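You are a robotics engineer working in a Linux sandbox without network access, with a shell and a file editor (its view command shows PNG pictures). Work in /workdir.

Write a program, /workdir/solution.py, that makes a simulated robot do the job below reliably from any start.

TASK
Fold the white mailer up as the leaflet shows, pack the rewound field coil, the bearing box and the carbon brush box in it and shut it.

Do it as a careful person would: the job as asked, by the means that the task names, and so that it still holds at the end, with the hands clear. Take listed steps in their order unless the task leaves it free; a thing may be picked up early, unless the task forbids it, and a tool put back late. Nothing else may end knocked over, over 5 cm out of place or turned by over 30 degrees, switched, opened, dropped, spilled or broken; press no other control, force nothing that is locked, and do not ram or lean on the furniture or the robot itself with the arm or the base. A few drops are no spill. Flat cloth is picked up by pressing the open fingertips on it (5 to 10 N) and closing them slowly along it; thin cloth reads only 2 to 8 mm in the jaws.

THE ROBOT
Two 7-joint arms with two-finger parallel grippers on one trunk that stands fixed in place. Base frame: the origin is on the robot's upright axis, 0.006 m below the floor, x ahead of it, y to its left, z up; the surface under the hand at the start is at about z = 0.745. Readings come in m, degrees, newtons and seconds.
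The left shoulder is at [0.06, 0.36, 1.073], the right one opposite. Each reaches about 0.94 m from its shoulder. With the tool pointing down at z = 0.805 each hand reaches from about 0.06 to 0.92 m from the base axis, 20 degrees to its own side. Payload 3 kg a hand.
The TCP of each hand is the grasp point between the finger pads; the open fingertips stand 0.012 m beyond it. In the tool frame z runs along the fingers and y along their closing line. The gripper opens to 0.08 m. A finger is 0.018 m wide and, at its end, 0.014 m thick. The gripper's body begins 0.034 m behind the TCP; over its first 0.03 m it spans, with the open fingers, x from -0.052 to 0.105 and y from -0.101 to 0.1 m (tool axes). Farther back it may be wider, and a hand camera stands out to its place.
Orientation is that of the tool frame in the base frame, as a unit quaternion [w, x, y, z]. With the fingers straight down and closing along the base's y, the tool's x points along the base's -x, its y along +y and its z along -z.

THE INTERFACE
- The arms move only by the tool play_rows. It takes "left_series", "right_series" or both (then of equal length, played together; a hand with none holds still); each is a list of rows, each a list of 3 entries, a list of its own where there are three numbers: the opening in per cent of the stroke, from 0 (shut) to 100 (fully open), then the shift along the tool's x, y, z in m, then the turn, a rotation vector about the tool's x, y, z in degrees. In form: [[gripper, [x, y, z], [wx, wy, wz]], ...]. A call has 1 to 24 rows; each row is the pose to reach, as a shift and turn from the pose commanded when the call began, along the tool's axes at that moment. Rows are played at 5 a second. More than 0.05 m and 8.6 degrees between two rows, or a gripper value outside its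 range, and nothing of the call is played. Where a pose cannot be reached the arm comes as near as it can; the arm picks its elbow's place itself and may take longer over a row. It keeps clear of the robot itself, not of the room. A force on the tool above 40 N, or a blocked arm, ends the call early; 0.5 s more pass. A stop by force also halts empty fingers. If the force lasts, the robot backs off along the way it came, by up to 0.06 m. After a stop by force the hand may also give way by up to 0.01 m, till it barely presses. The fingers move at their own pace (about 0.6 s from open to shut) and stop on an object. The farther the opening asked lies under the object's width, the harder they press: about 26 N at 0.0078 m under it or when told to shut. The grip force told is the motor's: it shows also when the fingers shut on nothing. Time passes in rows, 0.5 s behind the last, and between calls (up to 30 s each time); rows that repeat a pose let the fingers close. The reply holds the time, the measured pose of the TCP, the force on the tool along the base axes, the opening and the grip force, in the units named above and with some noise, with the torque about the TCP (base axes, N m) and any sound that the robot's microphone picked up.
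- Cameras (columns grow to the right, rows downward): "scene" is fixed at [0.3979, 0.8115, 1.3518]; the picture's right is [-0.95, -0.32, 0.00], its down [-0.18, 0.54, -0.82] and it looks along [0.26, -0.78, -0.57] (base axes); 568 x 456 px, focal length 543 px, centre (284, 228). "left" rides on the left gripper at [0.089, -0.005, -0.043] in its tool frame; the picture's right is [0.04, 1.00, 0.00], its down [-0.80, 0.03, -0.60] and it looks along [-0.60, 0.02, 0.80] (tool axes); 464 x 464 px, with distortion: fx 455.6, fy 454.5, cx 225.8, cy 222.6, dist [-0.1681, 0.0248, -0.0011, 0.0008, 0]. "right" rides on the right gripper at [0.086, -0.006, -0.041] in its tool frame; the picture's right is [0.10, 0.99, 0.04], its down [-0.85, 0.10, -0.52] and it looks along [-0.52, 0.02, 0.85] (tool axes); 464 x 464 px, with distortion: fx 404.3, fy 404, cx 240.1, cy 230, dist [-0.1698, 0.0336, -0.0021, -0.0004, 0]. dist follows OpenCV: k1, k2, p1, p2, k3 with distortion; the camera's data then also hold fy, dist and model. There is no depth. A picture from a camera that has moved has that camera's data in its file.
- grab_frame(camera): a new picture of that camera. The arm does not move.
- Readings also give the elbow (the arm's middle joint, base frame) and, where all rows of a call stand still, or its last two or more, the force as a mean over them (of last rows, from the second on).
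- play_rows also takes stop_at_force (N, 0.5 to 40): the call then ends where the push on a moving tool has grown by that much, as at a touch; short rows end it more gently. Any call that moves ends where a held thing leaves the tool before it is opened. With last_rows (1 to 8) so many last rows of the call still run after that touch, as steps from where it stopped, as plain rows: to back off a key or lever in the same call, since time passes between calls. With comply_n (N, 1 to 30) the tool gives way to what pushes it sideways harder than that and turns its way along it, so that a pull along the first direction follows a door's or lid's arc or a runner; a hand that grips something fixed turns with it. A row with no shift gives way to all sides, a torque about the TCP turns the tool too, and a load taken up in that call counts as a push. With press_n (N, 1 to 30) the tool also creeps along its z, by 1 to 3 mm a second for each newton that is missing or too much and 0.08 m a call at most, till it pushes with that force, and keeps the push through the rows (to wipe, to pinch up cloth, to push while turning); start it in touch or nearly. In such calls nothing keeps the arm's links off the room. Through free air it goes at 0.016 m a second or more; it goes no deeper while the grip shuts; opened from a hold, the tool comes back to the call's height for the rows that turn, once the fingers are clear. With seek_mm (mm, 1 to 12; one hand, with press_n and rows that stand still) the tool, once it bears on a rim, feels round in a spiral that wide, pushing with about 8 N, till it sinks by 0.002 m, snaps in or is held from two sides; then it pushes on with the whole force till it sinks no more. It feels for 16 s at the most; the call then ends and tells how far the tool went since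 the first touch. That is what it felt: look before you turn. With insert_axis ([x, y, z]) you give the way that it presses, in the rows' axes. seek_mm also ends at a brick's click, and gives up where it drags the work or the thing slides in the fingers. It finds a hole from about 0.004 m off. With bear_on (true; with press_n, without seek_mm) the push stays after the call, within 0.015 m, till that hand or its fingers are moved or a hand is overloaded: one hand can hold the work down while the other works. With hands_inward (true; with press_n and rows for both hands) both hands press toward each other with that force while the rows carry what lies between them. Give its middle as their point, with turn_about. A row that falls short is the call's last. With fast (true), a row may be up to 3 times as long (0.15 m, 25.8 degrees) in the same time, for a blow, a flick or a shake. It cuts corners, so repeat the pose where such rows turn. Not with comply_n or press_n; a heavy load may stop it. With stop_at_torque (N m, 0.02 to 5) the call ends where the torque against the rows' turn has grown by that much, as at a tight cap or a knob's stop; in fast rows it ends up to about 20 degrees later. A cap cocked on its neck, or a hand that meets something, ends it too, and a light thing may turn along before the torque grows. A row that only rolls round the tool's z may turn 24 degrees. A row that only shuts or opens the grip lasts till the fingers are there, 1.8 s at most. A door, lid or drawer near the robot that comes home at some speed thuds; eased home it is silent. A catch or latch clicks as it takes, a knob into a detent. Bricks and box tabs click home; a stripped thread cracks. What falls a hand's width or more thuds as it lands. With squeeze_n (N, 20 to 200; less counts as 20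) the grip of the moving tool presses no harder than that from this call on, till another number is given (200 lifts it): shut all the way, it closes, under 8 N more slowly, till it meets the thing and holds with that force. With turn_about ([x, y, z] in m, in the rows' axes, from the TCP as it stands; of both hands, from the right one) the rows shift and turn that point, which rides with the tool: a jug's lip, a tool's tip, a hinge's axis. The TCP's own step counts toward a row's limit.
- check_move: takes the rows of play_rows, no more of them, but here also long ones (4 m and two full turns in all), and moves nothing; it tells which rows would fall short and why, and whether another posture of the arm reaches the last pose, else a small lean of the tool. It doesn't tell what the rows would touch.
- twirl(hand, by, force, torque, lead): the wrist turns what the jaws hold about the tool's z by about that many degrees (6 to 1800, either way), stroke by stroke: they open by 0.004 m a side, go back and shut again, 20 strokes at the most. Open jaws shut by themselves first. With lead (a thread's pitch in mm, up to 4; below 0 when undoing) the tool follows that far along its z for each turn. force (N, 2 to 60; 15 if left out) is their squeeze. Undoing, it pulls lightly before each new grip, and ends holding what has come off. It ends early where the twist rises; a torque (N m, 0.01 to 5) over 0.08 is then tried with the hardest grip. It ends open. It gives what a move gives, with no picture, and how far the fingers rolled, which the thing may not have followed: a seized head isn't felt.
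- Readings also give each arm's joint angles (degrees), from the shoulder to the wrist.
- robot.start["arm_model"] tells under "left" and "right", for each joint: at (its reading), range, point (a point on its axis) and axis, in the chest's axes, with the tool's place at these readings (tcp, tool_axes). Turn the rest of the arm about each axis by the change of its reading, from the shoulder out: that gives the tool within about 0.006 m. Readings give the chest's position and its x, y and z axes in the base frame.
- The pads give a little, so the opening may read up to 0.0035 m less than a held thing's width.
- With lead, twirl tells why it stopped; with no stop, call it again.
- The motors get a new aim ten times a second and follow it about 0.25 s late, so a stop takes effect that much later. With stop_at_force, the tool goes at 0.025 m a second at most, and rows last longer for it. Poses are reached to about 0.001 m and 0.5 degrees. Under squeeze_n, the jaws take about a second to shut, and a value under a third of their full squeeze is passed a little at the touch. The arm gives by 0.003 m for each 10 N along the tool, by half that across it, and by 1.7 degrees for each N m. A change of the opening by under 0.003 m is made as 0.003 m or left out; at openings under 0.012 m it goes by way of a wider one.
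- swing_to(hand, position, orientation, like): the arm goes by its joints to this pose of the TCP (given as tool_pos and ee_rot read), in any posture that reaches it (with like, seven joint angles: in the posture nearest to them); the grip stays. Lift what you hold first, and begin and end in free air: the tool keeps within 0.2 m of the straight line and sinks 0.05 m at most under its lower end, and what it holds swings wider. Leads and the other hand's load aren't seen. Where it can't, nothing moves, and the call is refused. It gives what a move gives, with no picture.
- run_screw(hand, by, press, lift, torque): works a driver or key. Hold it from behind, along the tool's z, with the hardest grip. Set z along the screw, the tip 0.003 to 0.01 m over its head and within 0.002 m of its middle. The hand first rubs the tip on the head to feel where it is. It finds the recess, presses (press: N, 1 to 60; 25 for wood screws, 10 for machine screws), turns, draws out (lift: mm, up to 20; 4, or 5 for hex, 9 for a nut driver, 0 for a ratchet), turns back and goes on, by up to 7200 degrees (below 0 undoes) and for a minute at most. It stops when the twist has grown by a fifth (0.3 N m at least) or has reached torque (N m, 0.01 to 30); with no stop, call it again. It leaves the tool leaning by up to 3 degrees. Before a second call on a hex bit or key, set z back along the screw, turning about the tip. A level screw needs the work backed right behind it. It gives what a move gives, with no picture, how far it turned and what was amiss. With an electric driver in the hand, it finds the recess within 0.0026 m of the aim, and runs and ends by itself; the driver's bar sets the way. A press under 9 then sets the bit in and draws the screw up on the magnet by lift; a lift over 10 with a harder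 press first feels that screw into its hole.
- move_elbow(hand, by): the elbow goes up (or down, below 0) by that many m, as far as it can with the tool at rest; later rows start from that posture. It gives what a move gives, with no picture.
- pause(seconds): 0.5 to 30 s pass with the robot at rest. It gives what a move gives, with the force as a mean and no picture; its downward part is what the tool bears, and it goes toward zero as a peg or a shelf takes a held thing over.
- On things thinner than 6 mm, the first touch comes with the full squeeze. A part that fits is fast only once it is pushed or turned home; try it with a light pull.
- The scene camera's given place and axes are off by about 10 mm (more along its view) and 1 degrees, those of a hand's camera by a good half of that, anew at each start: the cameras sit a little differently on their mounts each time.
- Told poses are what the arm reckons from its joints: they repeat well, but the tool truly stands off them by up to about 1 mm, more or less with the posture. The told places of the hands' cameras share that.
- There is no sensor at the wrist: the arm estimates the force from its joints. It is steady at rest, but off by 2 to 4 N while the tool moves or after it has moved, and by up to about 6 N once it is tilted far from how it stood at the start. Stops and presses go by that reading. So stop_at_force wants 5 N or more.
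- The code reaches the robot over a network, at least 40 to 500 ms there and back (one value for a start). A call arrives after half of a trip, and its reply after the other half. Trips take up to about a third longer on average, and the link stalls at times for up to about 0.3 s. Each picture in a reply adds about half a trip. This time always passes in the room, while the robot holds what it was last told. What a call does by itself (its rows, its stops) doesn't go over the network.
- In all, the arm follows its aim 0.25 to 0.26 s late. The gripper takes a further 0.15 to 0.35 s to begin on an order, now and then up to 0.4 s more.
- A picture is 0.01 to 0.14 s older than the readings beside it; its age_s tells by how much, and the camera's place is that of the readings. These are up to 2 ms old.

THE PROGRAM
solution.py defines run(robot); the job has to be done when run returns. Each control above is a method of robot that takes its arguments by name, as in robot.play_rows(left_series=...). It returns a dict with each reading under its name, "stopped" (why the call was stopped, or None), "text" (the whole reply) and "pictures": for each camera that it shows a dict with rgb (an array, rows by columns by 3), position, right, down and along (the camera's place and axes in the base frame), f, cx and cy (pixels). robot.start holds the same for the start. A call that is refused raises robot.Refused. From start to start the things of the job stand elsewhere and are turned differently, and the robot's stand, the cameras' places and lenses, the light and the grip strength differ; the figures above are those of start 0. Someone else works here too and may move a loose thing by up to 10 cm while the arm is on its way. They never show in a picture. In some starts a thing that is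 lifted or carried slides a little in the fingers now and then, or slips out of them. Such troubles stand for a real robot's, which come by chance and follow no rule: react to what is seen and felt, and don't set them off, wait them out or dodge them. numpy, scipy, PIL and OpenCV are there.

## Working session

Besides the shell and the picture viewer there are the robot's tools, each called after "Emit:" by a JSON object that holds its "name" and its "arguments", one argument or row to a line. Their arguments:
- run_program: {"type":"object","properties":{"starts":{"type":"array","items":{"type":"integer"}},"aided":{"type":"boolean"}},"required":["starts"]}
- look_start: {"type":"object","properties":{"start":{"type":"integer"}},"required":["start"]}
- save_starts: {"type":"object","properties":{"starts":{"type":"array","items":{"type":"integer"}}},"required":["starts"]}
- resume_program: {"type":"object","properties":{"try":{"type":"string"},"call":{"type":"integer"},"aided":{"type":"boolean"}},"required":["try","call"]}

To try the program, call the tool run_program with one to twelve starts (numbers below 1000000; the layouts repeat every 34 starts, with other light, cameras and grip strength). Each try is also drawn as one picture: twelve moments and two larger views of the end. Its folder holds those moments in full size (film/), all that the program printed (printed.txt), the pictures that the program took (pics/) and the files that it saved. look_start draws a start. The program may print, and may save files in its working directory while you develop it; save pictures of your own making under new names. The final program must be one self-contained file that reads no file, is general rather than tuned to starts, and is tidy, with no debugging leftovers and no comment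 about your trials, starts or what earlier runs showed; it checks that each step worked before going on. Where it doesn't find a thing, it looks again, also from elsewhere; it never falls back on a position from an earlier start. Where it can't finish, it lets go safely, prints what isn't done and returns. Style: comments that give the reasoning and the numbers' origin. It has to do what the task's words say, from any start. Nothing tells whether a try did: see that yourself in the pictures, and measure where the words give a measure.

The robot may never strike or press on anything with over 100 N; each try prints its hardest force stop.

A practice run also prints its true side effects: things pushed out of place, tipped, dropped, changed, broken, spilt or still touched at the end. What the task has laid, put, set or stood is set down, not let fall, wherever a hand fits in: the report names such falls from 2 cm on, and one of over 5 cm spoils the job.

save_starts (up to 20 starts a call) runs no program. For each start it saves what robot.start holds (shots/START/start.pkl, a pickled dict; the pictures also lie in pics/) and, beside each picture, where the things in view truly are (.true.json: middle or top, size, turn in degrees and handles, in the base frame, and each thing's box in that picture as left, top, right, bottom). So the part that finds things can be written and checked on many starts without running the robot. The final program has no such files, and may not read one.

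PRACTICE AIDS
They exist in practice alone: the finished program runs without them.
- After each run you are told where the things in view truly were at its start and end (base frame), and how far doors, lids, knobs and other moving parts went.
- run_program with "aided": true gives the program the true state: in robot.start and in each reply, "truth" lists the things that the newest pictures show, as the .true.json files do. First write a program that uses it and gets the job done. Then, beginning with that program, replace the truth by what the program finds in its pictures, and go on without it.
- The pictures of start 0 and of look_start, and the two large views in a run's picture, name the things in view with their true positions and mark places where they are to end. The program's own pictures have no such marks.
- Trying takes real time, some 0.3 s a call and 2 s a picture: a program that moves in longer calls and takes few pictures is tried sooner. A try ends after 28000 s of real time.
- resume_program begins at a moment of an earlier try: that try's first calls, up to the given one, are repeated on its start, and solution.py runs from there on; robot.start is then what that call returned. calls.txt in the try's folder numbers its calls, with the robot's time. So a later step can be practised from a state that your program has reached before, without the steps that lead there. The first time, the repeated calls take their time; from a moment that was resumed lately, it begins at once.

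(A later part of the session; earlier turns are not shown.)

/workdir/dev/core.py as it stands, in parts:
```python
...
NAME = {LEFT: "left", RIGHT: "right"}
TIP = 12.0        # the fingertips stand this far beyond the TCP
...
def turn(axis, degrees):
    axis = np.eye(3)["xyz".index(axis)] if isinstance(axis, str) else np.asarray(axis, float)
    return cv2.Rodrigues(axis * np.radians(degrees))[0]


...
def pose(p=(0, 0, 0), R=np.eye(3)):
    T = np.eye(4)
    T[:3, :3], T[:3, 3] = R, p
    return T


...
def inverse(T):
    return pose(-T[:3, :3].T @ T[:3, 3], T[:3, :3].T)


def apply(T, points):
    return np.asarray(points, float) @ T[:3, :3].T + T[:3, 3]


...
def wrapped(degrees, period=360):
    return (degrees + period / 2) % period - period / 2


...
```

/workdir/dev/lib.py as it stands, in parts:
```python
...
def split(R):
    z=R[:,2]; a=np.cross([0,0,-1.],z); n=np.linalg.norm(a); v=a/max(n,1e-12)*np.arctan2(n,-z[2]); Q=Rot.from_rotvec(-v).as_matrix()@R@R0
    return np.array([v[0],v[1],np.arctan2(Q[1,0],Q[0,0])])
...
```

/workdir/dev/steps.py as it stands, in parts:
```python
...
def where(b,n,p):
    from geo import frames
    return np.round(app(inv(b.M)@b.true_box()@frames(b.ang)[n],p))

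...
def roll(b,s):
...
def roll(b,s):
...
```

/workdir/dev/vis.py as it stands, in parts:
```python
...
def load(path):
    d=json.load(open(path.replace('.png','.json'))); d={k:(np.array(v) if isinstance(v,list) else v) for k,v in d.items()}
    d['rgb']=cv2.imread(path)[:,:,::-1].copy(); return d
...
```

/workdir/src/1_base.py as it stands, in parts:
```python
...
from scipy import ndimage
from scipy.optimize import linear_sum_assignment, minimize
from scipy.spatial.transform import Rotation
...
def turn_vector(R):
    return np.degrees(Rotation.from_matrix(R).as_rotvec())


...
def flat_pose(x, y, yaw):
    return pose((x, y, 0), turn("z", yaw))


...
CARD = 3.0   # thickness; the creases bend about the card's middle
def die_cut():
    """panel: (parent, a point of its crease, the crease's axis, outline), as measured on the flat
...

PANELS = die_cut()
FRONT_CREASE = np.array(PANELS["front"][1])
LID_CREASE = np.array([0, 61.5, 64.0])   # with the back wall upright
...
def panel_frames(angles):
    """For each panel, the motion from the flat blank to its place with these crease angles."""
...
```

```bash
cd /workdir && cat > src/3_sight.py <<'E'
# ---------------------------------------------------------------- pictures

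class View:
    """A hand camera's picture, as the logarithm of its colours, and the camera's told pose."""

    def __init__(self, side, picture, hand, width):
        self.side, self.lens = side, picture
        axes = np.array([picture[axis] for axis in ("right", "down", "along")]).T
        self.told = self.camera = pose(1000 * np.array(picture["position"]), axes)
        self.log = np.log(cv2.GaussianBlur(np.float32(picture["rgb"]), (0, 0), 0.7) + 10)
        # The hand's own fingers are blanked out, with 8 mm to spare for the camera's error.
        hidden = np.zeros(self.log.shape[:2], np.uint8)
        for sign in SIDES:
            finger = [(x, sign * (width / 2 + y), z) for x in (-17, 17) for y, z in
                      ((-8, TIP + 8), (22, TIP + 8), (-8, -20), (34, -20))]
            cv2.fillConvexPoly(hidden, cv2.convexHull(np.int32(self.pixels(hand, finger))), 1)
        self.log[hidden > 0] = np.nan

    def pixels(self, frame, points):
        local = apply(inverse(self.camera) @ frame, points)
        depth = np.maximum(local[..., 2], 1)
        x, y = local[..., 0] / depth, local[..., 1] / depth
        k1, k2, p1, p2, k3 = self.lens.get("dist", np.zeros(5))
        r = np.minimum(x * x + y * y, 1.2)   # far outside the picture the formula would fold back
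        gain = 1 + k1 * r + k2 * r ** 2 + k3 * r ** 3 + 2 * p1 * np.clip(y, -1, 1) + 2 * p2 * np.clip(x, -1, 1)
        return np.stack([self.lens["f"] * (x * gain + p2 * r) + self.lens["cx"],
                         self.lens.get("fy", self.lens["f"]) * (y * gain + p1 * r) + self.lens["cy"]], -1)

    def at_pixels(self, pixels):
        """Log colours at a table of pixels; NaN where the picture shows nothing."""
        return cv2.remap(self.log, np.float32(pixels), None, cv2.INTER_LINEAR, borderValue=(np.nan,) * 3)

    def colours(self, frame, points):
        return self.at_pixels(self.pixels(frame, points))


def grid(x0, x1, y0, y1, pitch, z=0):
    x, y = np.meshgrid(np.arange(x0, x1, pitch), np.arange(y0, y1, pitch))
    return np.stack([x, y, 0 * x + z], -1)


E
cat > dev/data.py <<'E'
import pickle,glob
from core import *
N=('rewound field coil','bearing box','carbon brush box')
def survey_sets():
    for f in sorted(glob.glob('/workdir/runs/03[89]_*/data.pkl')):
        D,T=pickle.load(open(f,'rb')); m=T['white mailer']
        z=(m['centre'][2]*1000-1.5+m['foot_top_z'][0]*1000+m['foot_top_z'][1]*1000-3)/3
        F=pose((0,0,z),turn('z',-90)); M=inverse(F)@pose((m['centre'][0]*1000,m['centre'][1]*1000,z),turn('z',m['yaw']))
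        yield f.split('/')[-2],F,M,T,[(d[0],View(d[1],d[2],d[3],80)) for d in D]
def img(log): return np.uint8(np.clip(np.nan_to_num(np.exp(log)-10),0,255))[...,::-1].copy()
def sheet(ims,cols,name='a'):
    h=max(i.shape[0] for i in ims); w=max(i.shape[1] for i in ims)
    ims=[np.pad(i,((0,h-i.shape[0]+2),(0,w-i.shape[1]+2),(0,0))) for i in ims]; ims+=[ims[0]*0]*(-len(ims)%cols)
    cv2.imwrite(f'/workdir/tmp/{name}.png',np.vstack([np.hstack(ims[i:i+cols]) for i in range(0,len(ims),cols)]))
E
./build; cat > tmp/t.py <<'E'
import sys; sys.path.insert(0,'dev')
from data import *
import warnings; warnings.simplefilter('ignore')
rs=np.random.RandomState(0); ims=[]
f=lambda c:f'{c[0]-c[1]:5.2f} {c[1]-c[2]:5.2f} {c[1]:5.2f}'
for name,F,M,T,V in survey_sets():
    G=grid(-750,750,200,1050,3); maps=[]
    for s in SIDES:
        S=[v for t,v in V if t=='survey' and v.side==s]
        med=lambda P,S=S:np.nanmedian(np.vstack([v.colours(F,P[None])[0] for v in S]),0)
        w=med(apply(M,rs.uniform(-1,1,(300,3))*[220,50,0]))
        P=rs.uniform(0,1,(600,3))*[900,250,0]+[-450,480,0]; Q=apply(inverse(M),P)[:,:2]-[0,58]; P=P[np.hypot(*Q.T)>260]
        o=f'{name[9:]:>2}{NAME[s][0]} w{np.exp(w).astype(int)-10} b{f(med(P)-w)}'
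        for n in N:
            t=T[n]; I=inverse(F)@pose(np.array(t['centre'])*1000,turn('z',t['yaw'])); h=np.array(t['size'])*500
            P=rs.uniform(-1,1,(200,3))*h*[.85,.7,0]+[0,0,h[2]]
            if 'coil' in n: P=P[abs(P[:,0])>10]
            C=[v for tt,v in V if tt==n and v.side==s]
            o+=' |'+(f(med(apply(I,P),C)-w) if C else ' '*17)
        print(o); maps+=[v.colours(F,G)-w+np.log(210) for v in S]
    if name[:3]=='039': ims.append(img(np.nanmedian(maps,0))[::-1])
sheet(ims,3)
E
python3 tmp/t.py
```

```text
 0l w[163 165 146] b 0.32  0.35 -0.68 |                  |-0.28 -0.54 -1.06 |                 
 0r w[203 205 181] b 0.33  0.30 -0.72 | 0.48  0.71 -1.17 |                  | 0.13  1.10 -0.48
10l w[173 171 165] b 0.09  0.32 -0.51 |                  |-0.37 -0.39 -1.12 |                 
10r w[196 208 178] b 0.08  0.39 -0.38 | 0.58  0.78 -1.24 |                  | 0.19  0.93 -0.66
15l w[163 145 130] b 0.10  0.70 -0.53 |                  |-0.29 -0.47 -0.86 |                 
15r w[169 167 160] b 0.11  0.73 -0.51 | 0.64  0.49 -1.15 |                  | 0.16  1.02 -0.18
 9l w[147 155 151] b 0.20  0.19 -0.35 | 0.55  0.90 -0.99 |-0.33 -0.42 -0.85 |                 
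 9r w[155 166 153] b 0.20  0.19 -0.44 |                  |                  | 0.18  0.78 -0.15
 0l w[164 166 147] b 0.32  0.35 -0.70 |                  |-0.26 -0.53 -1.21 |                 
 0r w[200 202 178] b 0.34  0.30 -0.69 | 0.48  0.73 -1.15 |                  | 0.11  1.05 -0.43
 1l w[238 233 221] b 0.15  0.48 -0.42 | 0.51  0.61 -1.14 |                  |                 
 1r w[242 230 220] b 0.13  0.49 -0.38 |                  |-0.28 -0.38 -1.03 | 0.16  0.61 -0.41
11l w[244 238 227] b 0.12  0.33 -0.59 |                  |-0.24 -0.46 -1.24 |                 
11r w[217 243 219] b 0.11  0.33 -0.61 | 0.43  0.55 -1.32 |                  | 0.10  0.73 -0.70
14l w[186 194 200] b 0.22  0.31 -0.58 |                  |-0.30 -0.52 -0.94 |                 
14r w[163 174 183] b 0.27  0.35 -0.55 | 0.61  0.39 -1.11 |                  | 0.18  1.25 -0.30
15l w[184 163 146] b 0.10  0.71 -0.57 |                  |-0.32 -0.51 -0.87 |                 
15r w[166 164 157] b 0.10  0.73 -0.51 | 0.63  0.47 -1.18 |                  | 0.13  1.00 -0.22
23l w[179 181 180] b 0.14  0.30 -0.36 |                  |-0.34 -0.41 -0.70 |                 
23r w[174 183 190] b 0.14  0.32 -0.46 | 0.58  0.76 -0.99 |                  | 0.16  0.76 -0.21
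 5l w[173 155 158] b 0.19  0.15 -0.47 | 0.50  0.58 -1.14 |                  |                 
 5r w[154 145 148] b 0.24  0.16 -0.54 |                  |-0.50 -0.43 -0.72 | 0.23  0.84 -0.23
 7l w[219 215 230] b 0.18  0.52 -0.41 | 0.48  0.67 -1.15 |                  |                 
 7r w[230 222 215] b 0.19  0.47 -0.40 |                  |-0.36 -0.44 -1.01 | 0.20  0.79 -0.45
```

View /workdir/tmp/a.png

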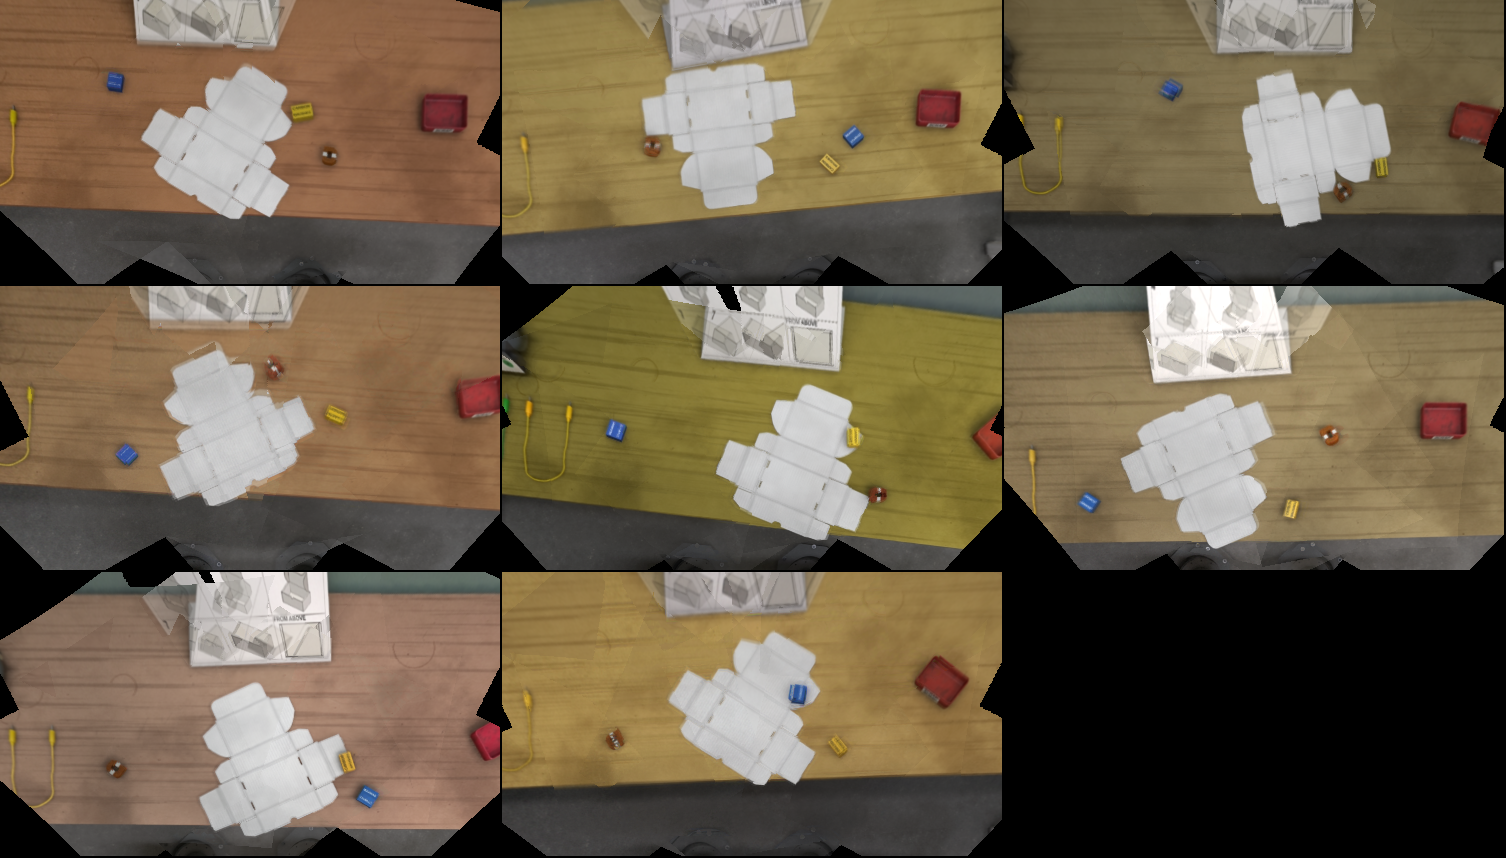

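```bash
cd /workdir && cat > tmp/t.py <<'E'
import sys; sys.path.insert(0,'dev')
from data import *
import warnings; warnings.simplefilter('ignore')
rs=np.random.RandomState(0); ims=[]
K=np.array([[1,-1,0],[0,1,-1],[0,1,0.]]); SG=np.array([.07,.17,.25])
PRO=np.array([(0,0,-.1),(0,0,-1),(-.33,-.46,-1),(.54,.65,-1.15),(.15,1,-.25),(.85,0,-1.5)])
COL=np.uint8([(255,255,255),(60,60,60),(255,0,0),(0,100,255),(0,255,255),(0,0,200),(90,140,90)])
for name,F,M,T,V in survey_sets():
    W={};B={}
    for s in SIDES:
        S=[v for t,v in V if t=='survey' and v.side==s]
        med=lambda P,S=S:np.nanmedian(np.vstack([v.colours(F,P[None])[0] for v in S]),0)
        W[s]=med(apply(M,rs.uniform(-1,1,(300,3))*[220,50,0]))
        P=rs.uniform(0,1,(600,3))*[900,250,0]+[-450,480,0]; Q=apply(inverse(M),P)[:,:2]-[0,58]; B[s]=med(P[np.hypot(*Q.T)>260])-W[s]
    for t,v in V:
        if t in (N[0],N[2]):
            c=apply(inverse(F),np.array(T[t]['centre'])*1000); L=v.colours(F,grid(c[0]-60,c[0]+60,c[1]-60,c[1]+60,1,18))-W[v.side]
            P=np.vstack([PRO,K@B[v.side]]); d=np.linalg.norm((L@K.T)[:,:,None]/SG-P/SG,axis=-1)
            ims.append(np.hstack([img(L+np.log(230)),COL[d.argmin(-1)]])[::-1])
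sheet(ims,6)
E
python3 tmp/t.py
```

```text
(no output)
```

View /workdir/tmp/a.png

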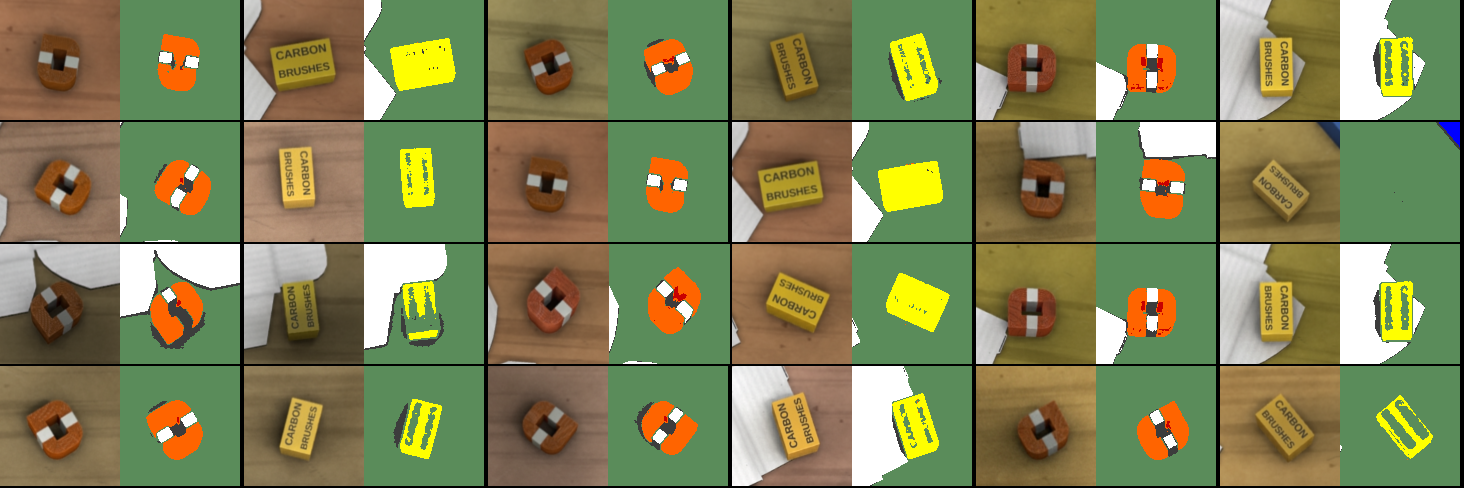

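```bash
cd /workdir && cat >> src/3_sight.py <<'E'
def median(values):
    """Median over the first axis of whatever was seen; NaN where nothing was."""
    return np.ma.median(np.ma.masked_invalid(values), axis=0).filled(np.nan)


# ---------------------------------------------------------------- fitting the mailer to pictures

# Wood lacks blue.  Taking off most of the red makes this measure nearly blind to shade.
PALENESS = np.float32([-0.7, 0, 1])


class Edges:
    """Points on those edges of the mailer that a view shows.  `free` ones stand against the
    background; the others are creases, or edges in front of more card."""

    def __init__(self, view, frame, angles):
        self.view = view
        frames = np.array(list(panel_frames(angles).values()))
        self.eye = apply(inverse(frame), view.camera[:3, 3])
        owner, flat, along, outward = OUTLINE
        turns = frames[owner, :3, :3]
        flat = flat + np.outer(turns[:, 2, 2], (0, 0, CARD / 2))   # the upper face's edge is what shows
        points = np.einsum("nij,nj->ni", turns, flat) + frames[owner, :3, 3]
        across = np.cross(points - self.eye, np.einsum("nij,nj->ni", turns, along))
        across /= np.linalg.norm(across, axis=1, keepdims=True)
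        across *= np.sign(np.einsum("ni,nij,nj->n", across, turns, outward))[:, None]
        within, beyond = self.depths(frames, points - 2 * across), self.depths(frames, points + 4 * across)
        parallel = np.einsum("ni,ni->n", frames[beyond.argmin(0), :3, 2], turns[:, :, 2]) > 0.9
        keep = (within.min(0) > -8) & (beyond.min(0) > -12) & ~(parallel & (beyond.min(0) < 12))
        self.owner, self.flat, self.points, self.across = owner[keep], flat[keep], points[keep], across[keep]
        self.free = np.isinf(beyond.min(0))[keep]
        self.pixels = view.pixels(frame, self.points)
        self.normals = view.pixels(frame, self.points + self.across) - self.pixels
        self.normals /= np.linalg.norm(self.normals, axis=1, keepdims=True) + 1e-9

    def depths(self, frames, points):
        """How far behind each point its line of sight meets each panel; infinite if it misses."""
        depths = []
        for T, (_, _, _, outline) in zip(frames, PANELS.values()):
            eye, rays = apply(inverse(T), self.eye), (points - self.eye) @ T[:3, :3]
            t = (CARD / 2 - eye[2]) / (rays[:, 2] + 1e-9)
            normals = outward_normals(outline)
            hit = ((eye + t[:, None] * rays)[:, :2] @ normals.T < (outline * normals).sum(1) + 1).all(1)
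            depths.append(np.where(hit & (t > 0), (t - 1) * np.linalg.norm(rays, axis=1), np.inf))
        return np.array(depths)

    def strengths(self, reach):
        """Offsets across the edges, in pixels, and how much of an edge each of them shows."""
        offsets = np.arange(-reach - 1.5, reach + 1.6, 0.5)
        colours = self.view.at_pixels(self.pixels[:, None] + offsets[:, None] * self.normals[:, None])
        drop = colours[:, :-6] - colours[:, 6:]
        # Against the bench, blue drops by 0.4 and more; card on card differs by about 0.15.
        outer = np.minimum(drop[..., 2] / 0.4, drop @ PALENESS / 0.12)
        return offsets[3:-3], np.where(self.free[:, None], np.maximum(outer, 0), abs(drop[..., 1]) / 0.15)


def search_mailer(views, frame, angles, xs, ys, yaws):
    """Of these shifts and turns of `frame`, the one that has most card just inside the mailer's
    outline and least just outside."""
    shifts = np.array([(x, y, 0) for x in xs for y in ys])
    band = 0.7 * (xs[1] - xs[0])
    scores = np.zeros((len(yaws), len(shifts)))
    for view in views:
        edges = Edges(view, frame, angles)
        points, across = edges.points[edges.free][::3], edges.across[edges.free][::3]
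        for score, yaw in zip(scores, yaws):
            inside, outside = (view.colours(frame, shifts[:, None] + (points + d * across) @ turn("z", yaw).T)
                               for d in (-band, band))
            score += np.nansum(np.clip((inside - outside) @ PALENESS, -0.3, 0.3), axis=1)
    yaw, shift = np.unravel_index(scores.argmax(), scores.shape)
    return frame @ flat_pose(*shifts[shift, :2], yaws[yaw])


def fit_mailer(views, frame, angles, creases=(), errors=None, reaches=(8, 5, 3, 2)):
    """Draw the model's edges onto the nearest ones in the pictures, by shifting and turning the
    mailer, by bending `creases` and, if they are given, by changing the cameras' `errors`."""
    for reach in reaches:
        found = []
        for view in views:
            edges = Edges(view, frame, angles)
            offsets, strengths = edges.strengths(reach)
            strengths = np.nan_to_num(strengths) * (1 - 0.4 * (offsets / (reach + 2)) ** 2)
            found.append((edges, offsets[strengths.argmax(1)], np.minimum(strengths.max(1), 1)))

        def changed(p):
            bent = {name: angles.get(name, 0) + d for name, d in zip(creases, p[3:])}
            moved = errors and {side: errors[side] + d for side, d in zip(SIDES, p[-12:].reshape(2, 6))}
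            return frame @ flat_pose(*p[:3]), {**angles, **bent}, moved

        def misfit(p):
            new_frame, new_angles, new_errors = changed(p)
            frames = np.array(list(panel_frames(new_angles).values()))
            terms = [p / 30]
            for edges, offset, weight in found:
                if errors:
                    edges.view.correct(new_errors[edges.view.side])
                T = frames[edges.owner]
                pixels = edges.view.pixels(new_frame, np.einsum("nij,nj->ni", T[:, :3, :3], edges.flat) + T[:, :3, 3])
                miss = ((pixels - edges.pixels) * edges.normals).sum(1) - offset
                terms.append(weight * miss / np.sqrt(1 + (2 * miss / reach) ** 2))   # strays count little
            # The cameras are said to be off by about 5 mm and half a degree.
            return np.concatenate(terms + [3 * e / np.repeat((5, 0.5), 3) for e in (new_errors or {}).values()])

        best = least_squares(misfit, np.zeros(3 + len(creases) + 12 * bool(errors)), method="lm").x
        misfit(best)
        frame, angles, errors = changed(best)
    return frame, angles, errors


E
python3 - <<'E'
import re
p='/workdir/src/1_base.py'; s=open(p).read()
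s=s.replace("from scipy.optimize import linear_sum_assignment, minimize","from scipy.optimize import least_squares")
s=s.replace('''PANELS = die_cut()
''','''def outward_normals(outline):
    sides = np.roll(outline, -1, axis=0) - outline
    return sides[:, ::-1] * (1, -1) / np.linalg.norm(sides, axis=1, keepdims=True)


def outline_points():
    """Every 8 mm round each flat panel: the panel's number, a point, the way along and the way out."""
    rows = []
    for number, (_, _, _, outline) in enumerate(PANELS.values()):
        for a, b, (x, y) in zip(outline, np.roll(outline, -1, axis=0), outward_normals(outline)):
            count = round(np.linalg.norm(b - a) / 8)
            rows += [(number, (*(a + (b - a) * (i + 0.5) / count), CARD / 2), (-y, x, 0), (x, y, 0))
                     for i in range(count)]
    return [np.array(column) for column in zip(*rows)]


PANELS = die_cut()
OUTLINE = outline_points()
''')
open(p,'w').write(s)
p='/workdir/src/3_sight.py'; s=open(p).read()
s=s.replace('''    def pixels(self, frame, points):
''','''    def correct(self, error):
        self.camera = self.told @ pose(error[:3], turn(error[3:], 1))

    def pixels(self, frame, points):
''')
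open(p,'w').write(s)
E
./build; cat > tmp/t.py <<'E'
import sys,time; sys.path.insert(0,'dev')
from data import *
np.set_printoptions(precision=1,suppress=True,linewidth=200)
def err(A,B): D=inverse(B)@A; return np.array([D[0,3],D[1,3],turn_vector(D[:3,:3])[2]])
for name,F,M,T,V in survey_sets():
    S=[v for t,v in V if t=='survey']; t0=time.time()
    F0=pose((0,0,745),turn('z',-90))
    A=search_mailer(S,F0@flat_pose(0,560,0),{},np.arange(-400,401,20),np.arange(-220,241,20),np.arange(0,360,6)); t1=time.time()
    A[2,3]=F[2,3]
    B,_,E=fit_mailer(S,A,{},errors={s:np.zeros(6) for s in SIDES},reaches=(16,10,6,3,2))
    print(name,err(A,F@M),err(B,F@M),E[-1],E[1],f'{t1-t0:.1f} {time.time()-t1:.1f}')
E
python3 tmp/t.py
```

```text
038_start0 [ 8.4 -4.3  1. ] [ 3.7 -6.  -0.1] [-0.7  0.5 -1.2 -0.2 -0.1  0.1] [ 0.8 -0.7  2.4  0.2  0.  -0.1] 0.9 0.2
038_start10 [-4.9  5.1 -0. ] [-2.  10.1 -0.1] [-2.9 -0.8  3.7  0.  -0.2  0. ] [ 3.1 -0.4  0.6  0.1  0.3 -0. ] 0.6 0.2
038_start15 [-4.8  1.3 -2. ] [ 0.  -7.7 -0.2] [-0.2 -1.6 -1.2  0.1 -0.1  0.1] [ 0.3 -0.6  6.2  0.1 -0.3 -0. ] 0.6 0.2
038_start9 [ 6.3 10.8  1. ] [ 2.5  0.5 -0.2] [ 3.1  2.3 -2.2 -0.3  0.3 -0. ] [-3.2 -2.4  2.1  0.3 -0.5 -0.2] 0.6 0.2
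039_start0 [ 8.4 -4.3  1. ] [ 0.4 -2.6 -0.2] [-0.7  2.7 -1.2 -0.4  0.   0.4] [ 2.4  1.4  5.  -0.1 -0.1 -0.2] 2.0 0.5
039_start1 [-6.2 14.9 -1. ] [-0.   3.3  0.4] [2.8 2.5 3.4 0.  0.5 0.2] [ 1.7  0.6 -3.7 -0.4 -0.  -0. ] 2.1 0.4
039_start11 [11.8 -7.4  1. ] [ 4.5 -2.1  0.6] [ 2.5  6.   9.  -0.3  0.6  0.1] [-1.5  1.3  1.3 -0.2 -0.1 -0.6] 2.1 0.6
039_start14 [ 0.5 -3.6 -1. ] [ 1.5 -2.  -0.1] [-1.3  3.6 14.7 -0.3  0.2 -0.1] [ 4.4 -4.4  3.7  0.4  0.3 -0.2] 2.1 0.5
039_start15 [-4.8  1.3 -2. ] [-0.5 -2.2 -0.2] [ 1.2 -0.9 -4.2 -0.4 -0.   0.3] [-0.6  0.9  8.5 -0.2 -0.4 -0.2] 2.0 0.4
039_start23 [7.1 1.3 1. ] [ 0.5  3.1 -0.5] [-0.3 -2.2 -5.3  0.3  0.2  0. ] [ 0.2 -0.8  4.1  0.2 -0.1 -0. ] 1.7 0.4
039_start5 [ 4.8  3.3 -1. ] [-0.3 -0.4 -0.4] [-2.5 -1.4 -6.4  0.2  0.1  0.1] [ 2.6 -2.   5.6 -0.   0.1  0.3] 1.8 0.6
039_start7 [20.8  8.3  2. ] [ 1.1 -2.1 -0.1] [3.5 0.2 2.5 0.1 0.7 0.7] [ 4.2  0.   5.7 -0.1  0.6 -0.2] 1.7 0.4
```

```bash
cd /workdir && cat >> src/3_sight.py <<'E'
# ---------------------------------------------------------------- finding the goods

# name: (weights on log red, green and blue that set it off from wood and card, length, width)
GOODS = {"rewound field coil": ((1, -0.9, -0.25), 50, 42),   # dark copper
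         "bearing box": ((-1, 0, 1), 45, 45),                # blue
         "carbon brush box": ((-0.3, 1.8, -1), 55, 34)}      # bright yellow
GOODS_HEIGHT = 18


def spot(name, points, colours, wood):
    """Blobs of this thing's colour and size in a map, best first, as (x, y, heading of the length)."""
    weights, length, width = GOODS[name]
    pitch = points[0, 1, 0] - points[0, 0, 0]

    def morph(image, how, size, shape=cv2.MORPH_ELLIPSE):
        return cv2.morphologyEx(image, how, cv2.getStructuringElement(shape, (int(size / pitch) | 1,) * 2))

    likeness = np.float32(np.fmax(colours @ weights, max(wood @ weights, 0)))
    likeness = morph(cv2.GaussianBlur(likeness, (0, 0), 1 / pitch), cv2.MORPH_CLOSE, 15)   # fills print and tapes
    likeness -= morph(likeness, cv2.MORPH_OPEN, 70, cv2.MORPH_RECT)                        # drops larger things
    core = morph(likeness, cv2.MORPH_OPEN, 22)                                             # drops thinner ones
    found = []
    while core.max() > 0.05:
        peak = np.unravel_index(core.argmax(), core.shape)
        labels = ndimage.label(likeness > 0.5 * core[peak])[0]
        blob = labels == labels[peak]
        (x, y), size, heading = cv2.minAreaRect(np.float32(points[morph(np.uint8(blob), cv2.MORPH_OPEN, 9) > 0][:, :2]))
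        misfit = max(abs(max(size) - length), abs(min(size) - width))
        if misfit < 16:
            found.append((core[peak] * (1 - misfit / 20), (x, y, heading + 90 * (size[1] > size[0]))))
            if DEBUG: DEBUG.append((core[peak], x, y, max(size), min(size)))
        core[blob] = 0
    return [np.array(place) for _, place in sorted(found, reverse=True)]


DEBUG = []
E
./build; cat > tmp/t.py <<'E'
import sys,time; sys.path.insert(0,'dev')
from data import *
np.set_printoptions(precision=2,suppress=True,linewidth=200)
for name,F,M,T,V in survey_sets():
    S=[v for t,v in V if t=='survey']
    B,_,E=fit_mailer(S,F@M,{},errors={s:np.zeros(6) for s in SIDES},reaches=(16,10,6,3,2))
    W={s:median(np.vstack([v.colours(B,grid(-220,220,-50,50,10)).reshape(-1,3) for v in S if v.side==s])) for s in SIDES}
    G=grid(-700,700,250,1000,2,15); C=median([v.colours(F,G)-W[v.side] for v in S]); wood=median(C[C@PALENESS<-.25])
    print(name[2:3]+'_'+name[9:],end=' ')
    for t,v in V:
        if t=='survey': continue
        v.correct(E[v.side]); c=apply(inverse(F),np.array(T[t]['centre'])*1000)
        DEBUG[:]=[0]; r=spot(t,G,C,wood); d=[np.hypot(*(q[:2]-c[:2])) for q in r]
        o=f'{[int(x) for x in d]} {[round(float(q[0]),2) for q in DEBUG[1:]]}'
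        g=grid(c[0]-150,c[0]+150,c[1]-150,c[1]+150,1,15); DEBUG[:]=[0]; r=spot(t,g,v.colours(F,g)-W[v.side],wood)
        if r: o+=f' >{len(r)} {r[0][0]-c[0]:.0f},{r[0][1]-c[1]:.0f},{wrapped(r[0][2]-T[t]["yaw"]-90,90 if "bear" in t else 180):.0f}d {DEBUG[1][0]:.2f} {DEBUG[1][3]-T[t]["size"][0]*1000:.0f}x{DEBUG[1][4]-T[t]["size"][1]*1000:.0f}'
        print('|',o,end=' ')
    print()
E
python3 tmp/t.py
```

```text
8_0 | [8, 8, 10] [0.23, 0.11, 0.05] >3 -3,-4,2d 0.33 9x-0 | [15, 15, 15, 15] [0.94, 0.47, 0.23, 0.11] >4 0,-11,0d 0.85 3x-2 | [10, 10] [0.92, 0.45] >5 -2,-5,0d 0.87 -0x6 
8_10 | [15, 14, 14] [0.66, 0.33, 0.16] >3 -2,-7,0d 0.65 6x1 | [17, 18, 18, 18, 18] [0.97, 0.47, 0.23, 0.12, 0.05] >4 -4,-8,0d 0.78 6x1 | [11, 11, 11] [0.67, 0.33, 0.16] >4 -2,-6,0d 0.57 3x0 
8_15 | [10, 10] [0.26, 0.13] >4 -4,-9,-2d 0.52 1x6 | [10, 10, 10, 10, 10] [0.97, 0.49, 0.24, 0.12, 0.05] >4 4,-5,0d 0.78 3x-2 | [8, 8, 8, 340, 81] [0.45, 0.22, 0.11, 0.05, 0.05] >5 -3,-6,-2d 0.50 5x-2 
8_9 | [506, 5, 159, 6] [0.61, 0.37, 0.19, 0.11] >3 -0,-1,1d 0.41 4x6 | [5, 6, 5, 5] [0.85, 0.42, 0.2, 0.1] >4 -0,-2,1d 0.77 3x-2 | [4, 5, 4, 5, 168] [0.58, 0.29, 0.14, 0.07, 0.06] >4 -2,2,0d 0.66 7x1 
9_0 | [4, 5] [0.22, 0.1] >3 -4,-1,2d 0.31 7x-0 | [7, 7, 7, 7, 7] [0.9, 0.45, 0.22, 0.11, 0.05] >4 -0,-7,0d 0.84 4x-2 | [6, 6] [0.9, 0.45] >5 -4,-2,0d 0.90 -0x4 
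9_1 | [4, 5, 375] [0.39, 0.19, 0.11] >2 1,-3,2d 0.43 8x0 | [5, 4, 5, 4] [0.79, 0.39, 0.19, 0.09] >4 -0,-4,1d 0.66 4x4 | [2, 2, 4] [0.27, 0.13, 0.07] >2 -1,-3,-1d 0.14 1x1 
9_11 | [2, 127, 1, 126] [0.2, 0.12, 0.09, 0.06] >3 -2,-3,1d 0.41 6x6 | [11, 10, 10, 10, 10] [0.95, 0.47, 0.23, 0.11, 0.05] >4 3,-4,0d 0.73 5x2 | [2, 2, 2, 2] [0.72, 0.36, 0.18, 0.08] >4 -1,-2,0d 0.51 5x0 
9_14 | [] [] >2 -1,-5,-1d 0.41 7x5 | [4, 4, 4] [0.97, 0.33, 0.06] >4 2,-0,-1d 0.80 3x1 | [4, 4, 4, 4] [0.99, 0.49, 0.23, 0.11] >5 -1,-5,0d 1.04 -1x6 
9_15 | [5, 6, 182] [0.36, 0.17, 0.07] >4 -2,-5,-90d 0.53 1x6 | [4, 4, 4, 4, 4] [0.96, 0.47, 0.22, 0.11, 0.05] >4 3,-0,-1d 0.83 2x-0 | [2, 2, 2, 3, 73] [0.47, 0.22, 0.11, 0.06, 0.05] >6 -2,-4,-2d 0.45 6x-1 
9_23 | [6, 6, 247, 7] [0.46, 0.22, 0.1, 0.08] >3 -4,-5,0d 0.48 6x3 | [4, 5, 5, 5] [1.04, 0.51, 0.24, 0.1] >4 -0,-4,-0d 0.78 2x1 | [2, 2, 2, 2] [0.59, 0.29, 0.14, 0.07] >4 -3,-3,-0d 0.54 4x1 
9_5 | [5, 693, 4, 4] [0.3, 0.15, 0.14, 0.07] >2 1,-3,0d 0.36 4x4 | [1, 1, 1, 0, 1] [0.97, 0.47, 0.23, 0.11, 0.06] >5 -1,-2,0d 0.94 5x1 | [1, 1, 1, 1] [0.67, 0.33, 0.17, 0.08] >4 1,-1,1d 0.65 5x1 
9_7 | [669, 7] [0.13, 0.1] >2 0,-7,0d 0.30 2x5 | [4, 4, 3] [1.0, 0.49, 0.24] >4 -4,-0,0d 0.80 8x1 | [1, 1, 1] [0.48, 0.24, 0.11] >3 -3,1,-0d 0.28 4x2 
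```

```bash
cd /workdir && cat > tmp/t2.py <<'E'
import sys,time; sys.path.insert(0,'dev')
from data import *
np.set_printoptions(precision=2,suppress=True,linewidth=200); ims=[]
for name,F,M,T,V in survey_sets():
    S=[v for t,v in V if t=='survey']
    if name[9:] not in('14','7','11'): continue
    B,_,E=fit_mailer(S,F@M,{},errors={s:np.zeros(6) for s in SIDES},reaches=(16,10,6,3,2))
    W={s:median(np.vstack([v.colours(B,grid(-220,220,-50,50,10)).reshape(-1,3) for v in S if v.side==s])) for s in SIDES}
    c=apply(inverse(F),np.array(T[N[0]]['centre'])*1000); g=grid(c[0]-50,c[0]+50,c[1]-50,c[1]+50,1,15)
    C=[v.colours(F,g)-W[v.side] for v in S]; C.append(median(C))
    for x in C: ims+= [np.hstack([img(x+np.log(230)),np.uint8(np.clip(np.nan_to_num(x@GOODS[N[0]][0])*250,0,255))[...,None].repeat(3,-1)])]
    G=grid(500,750,500,900,3); C=median([v.colours(F,G)-W[v.side] for v in S]); m=np.median(C[C[...,0]-C[...,1]>.6],0); print(m[0]-m[1],m[1]-m[2],m[1])
sheet(ims,7)
E
python3 tmp/t2.py
```

```text
0.76594615 0.13448572 -1.3684642
0.83815575 0.0040955544 -1.2380004
0.7790594 0.13278782 -1.3260605
```

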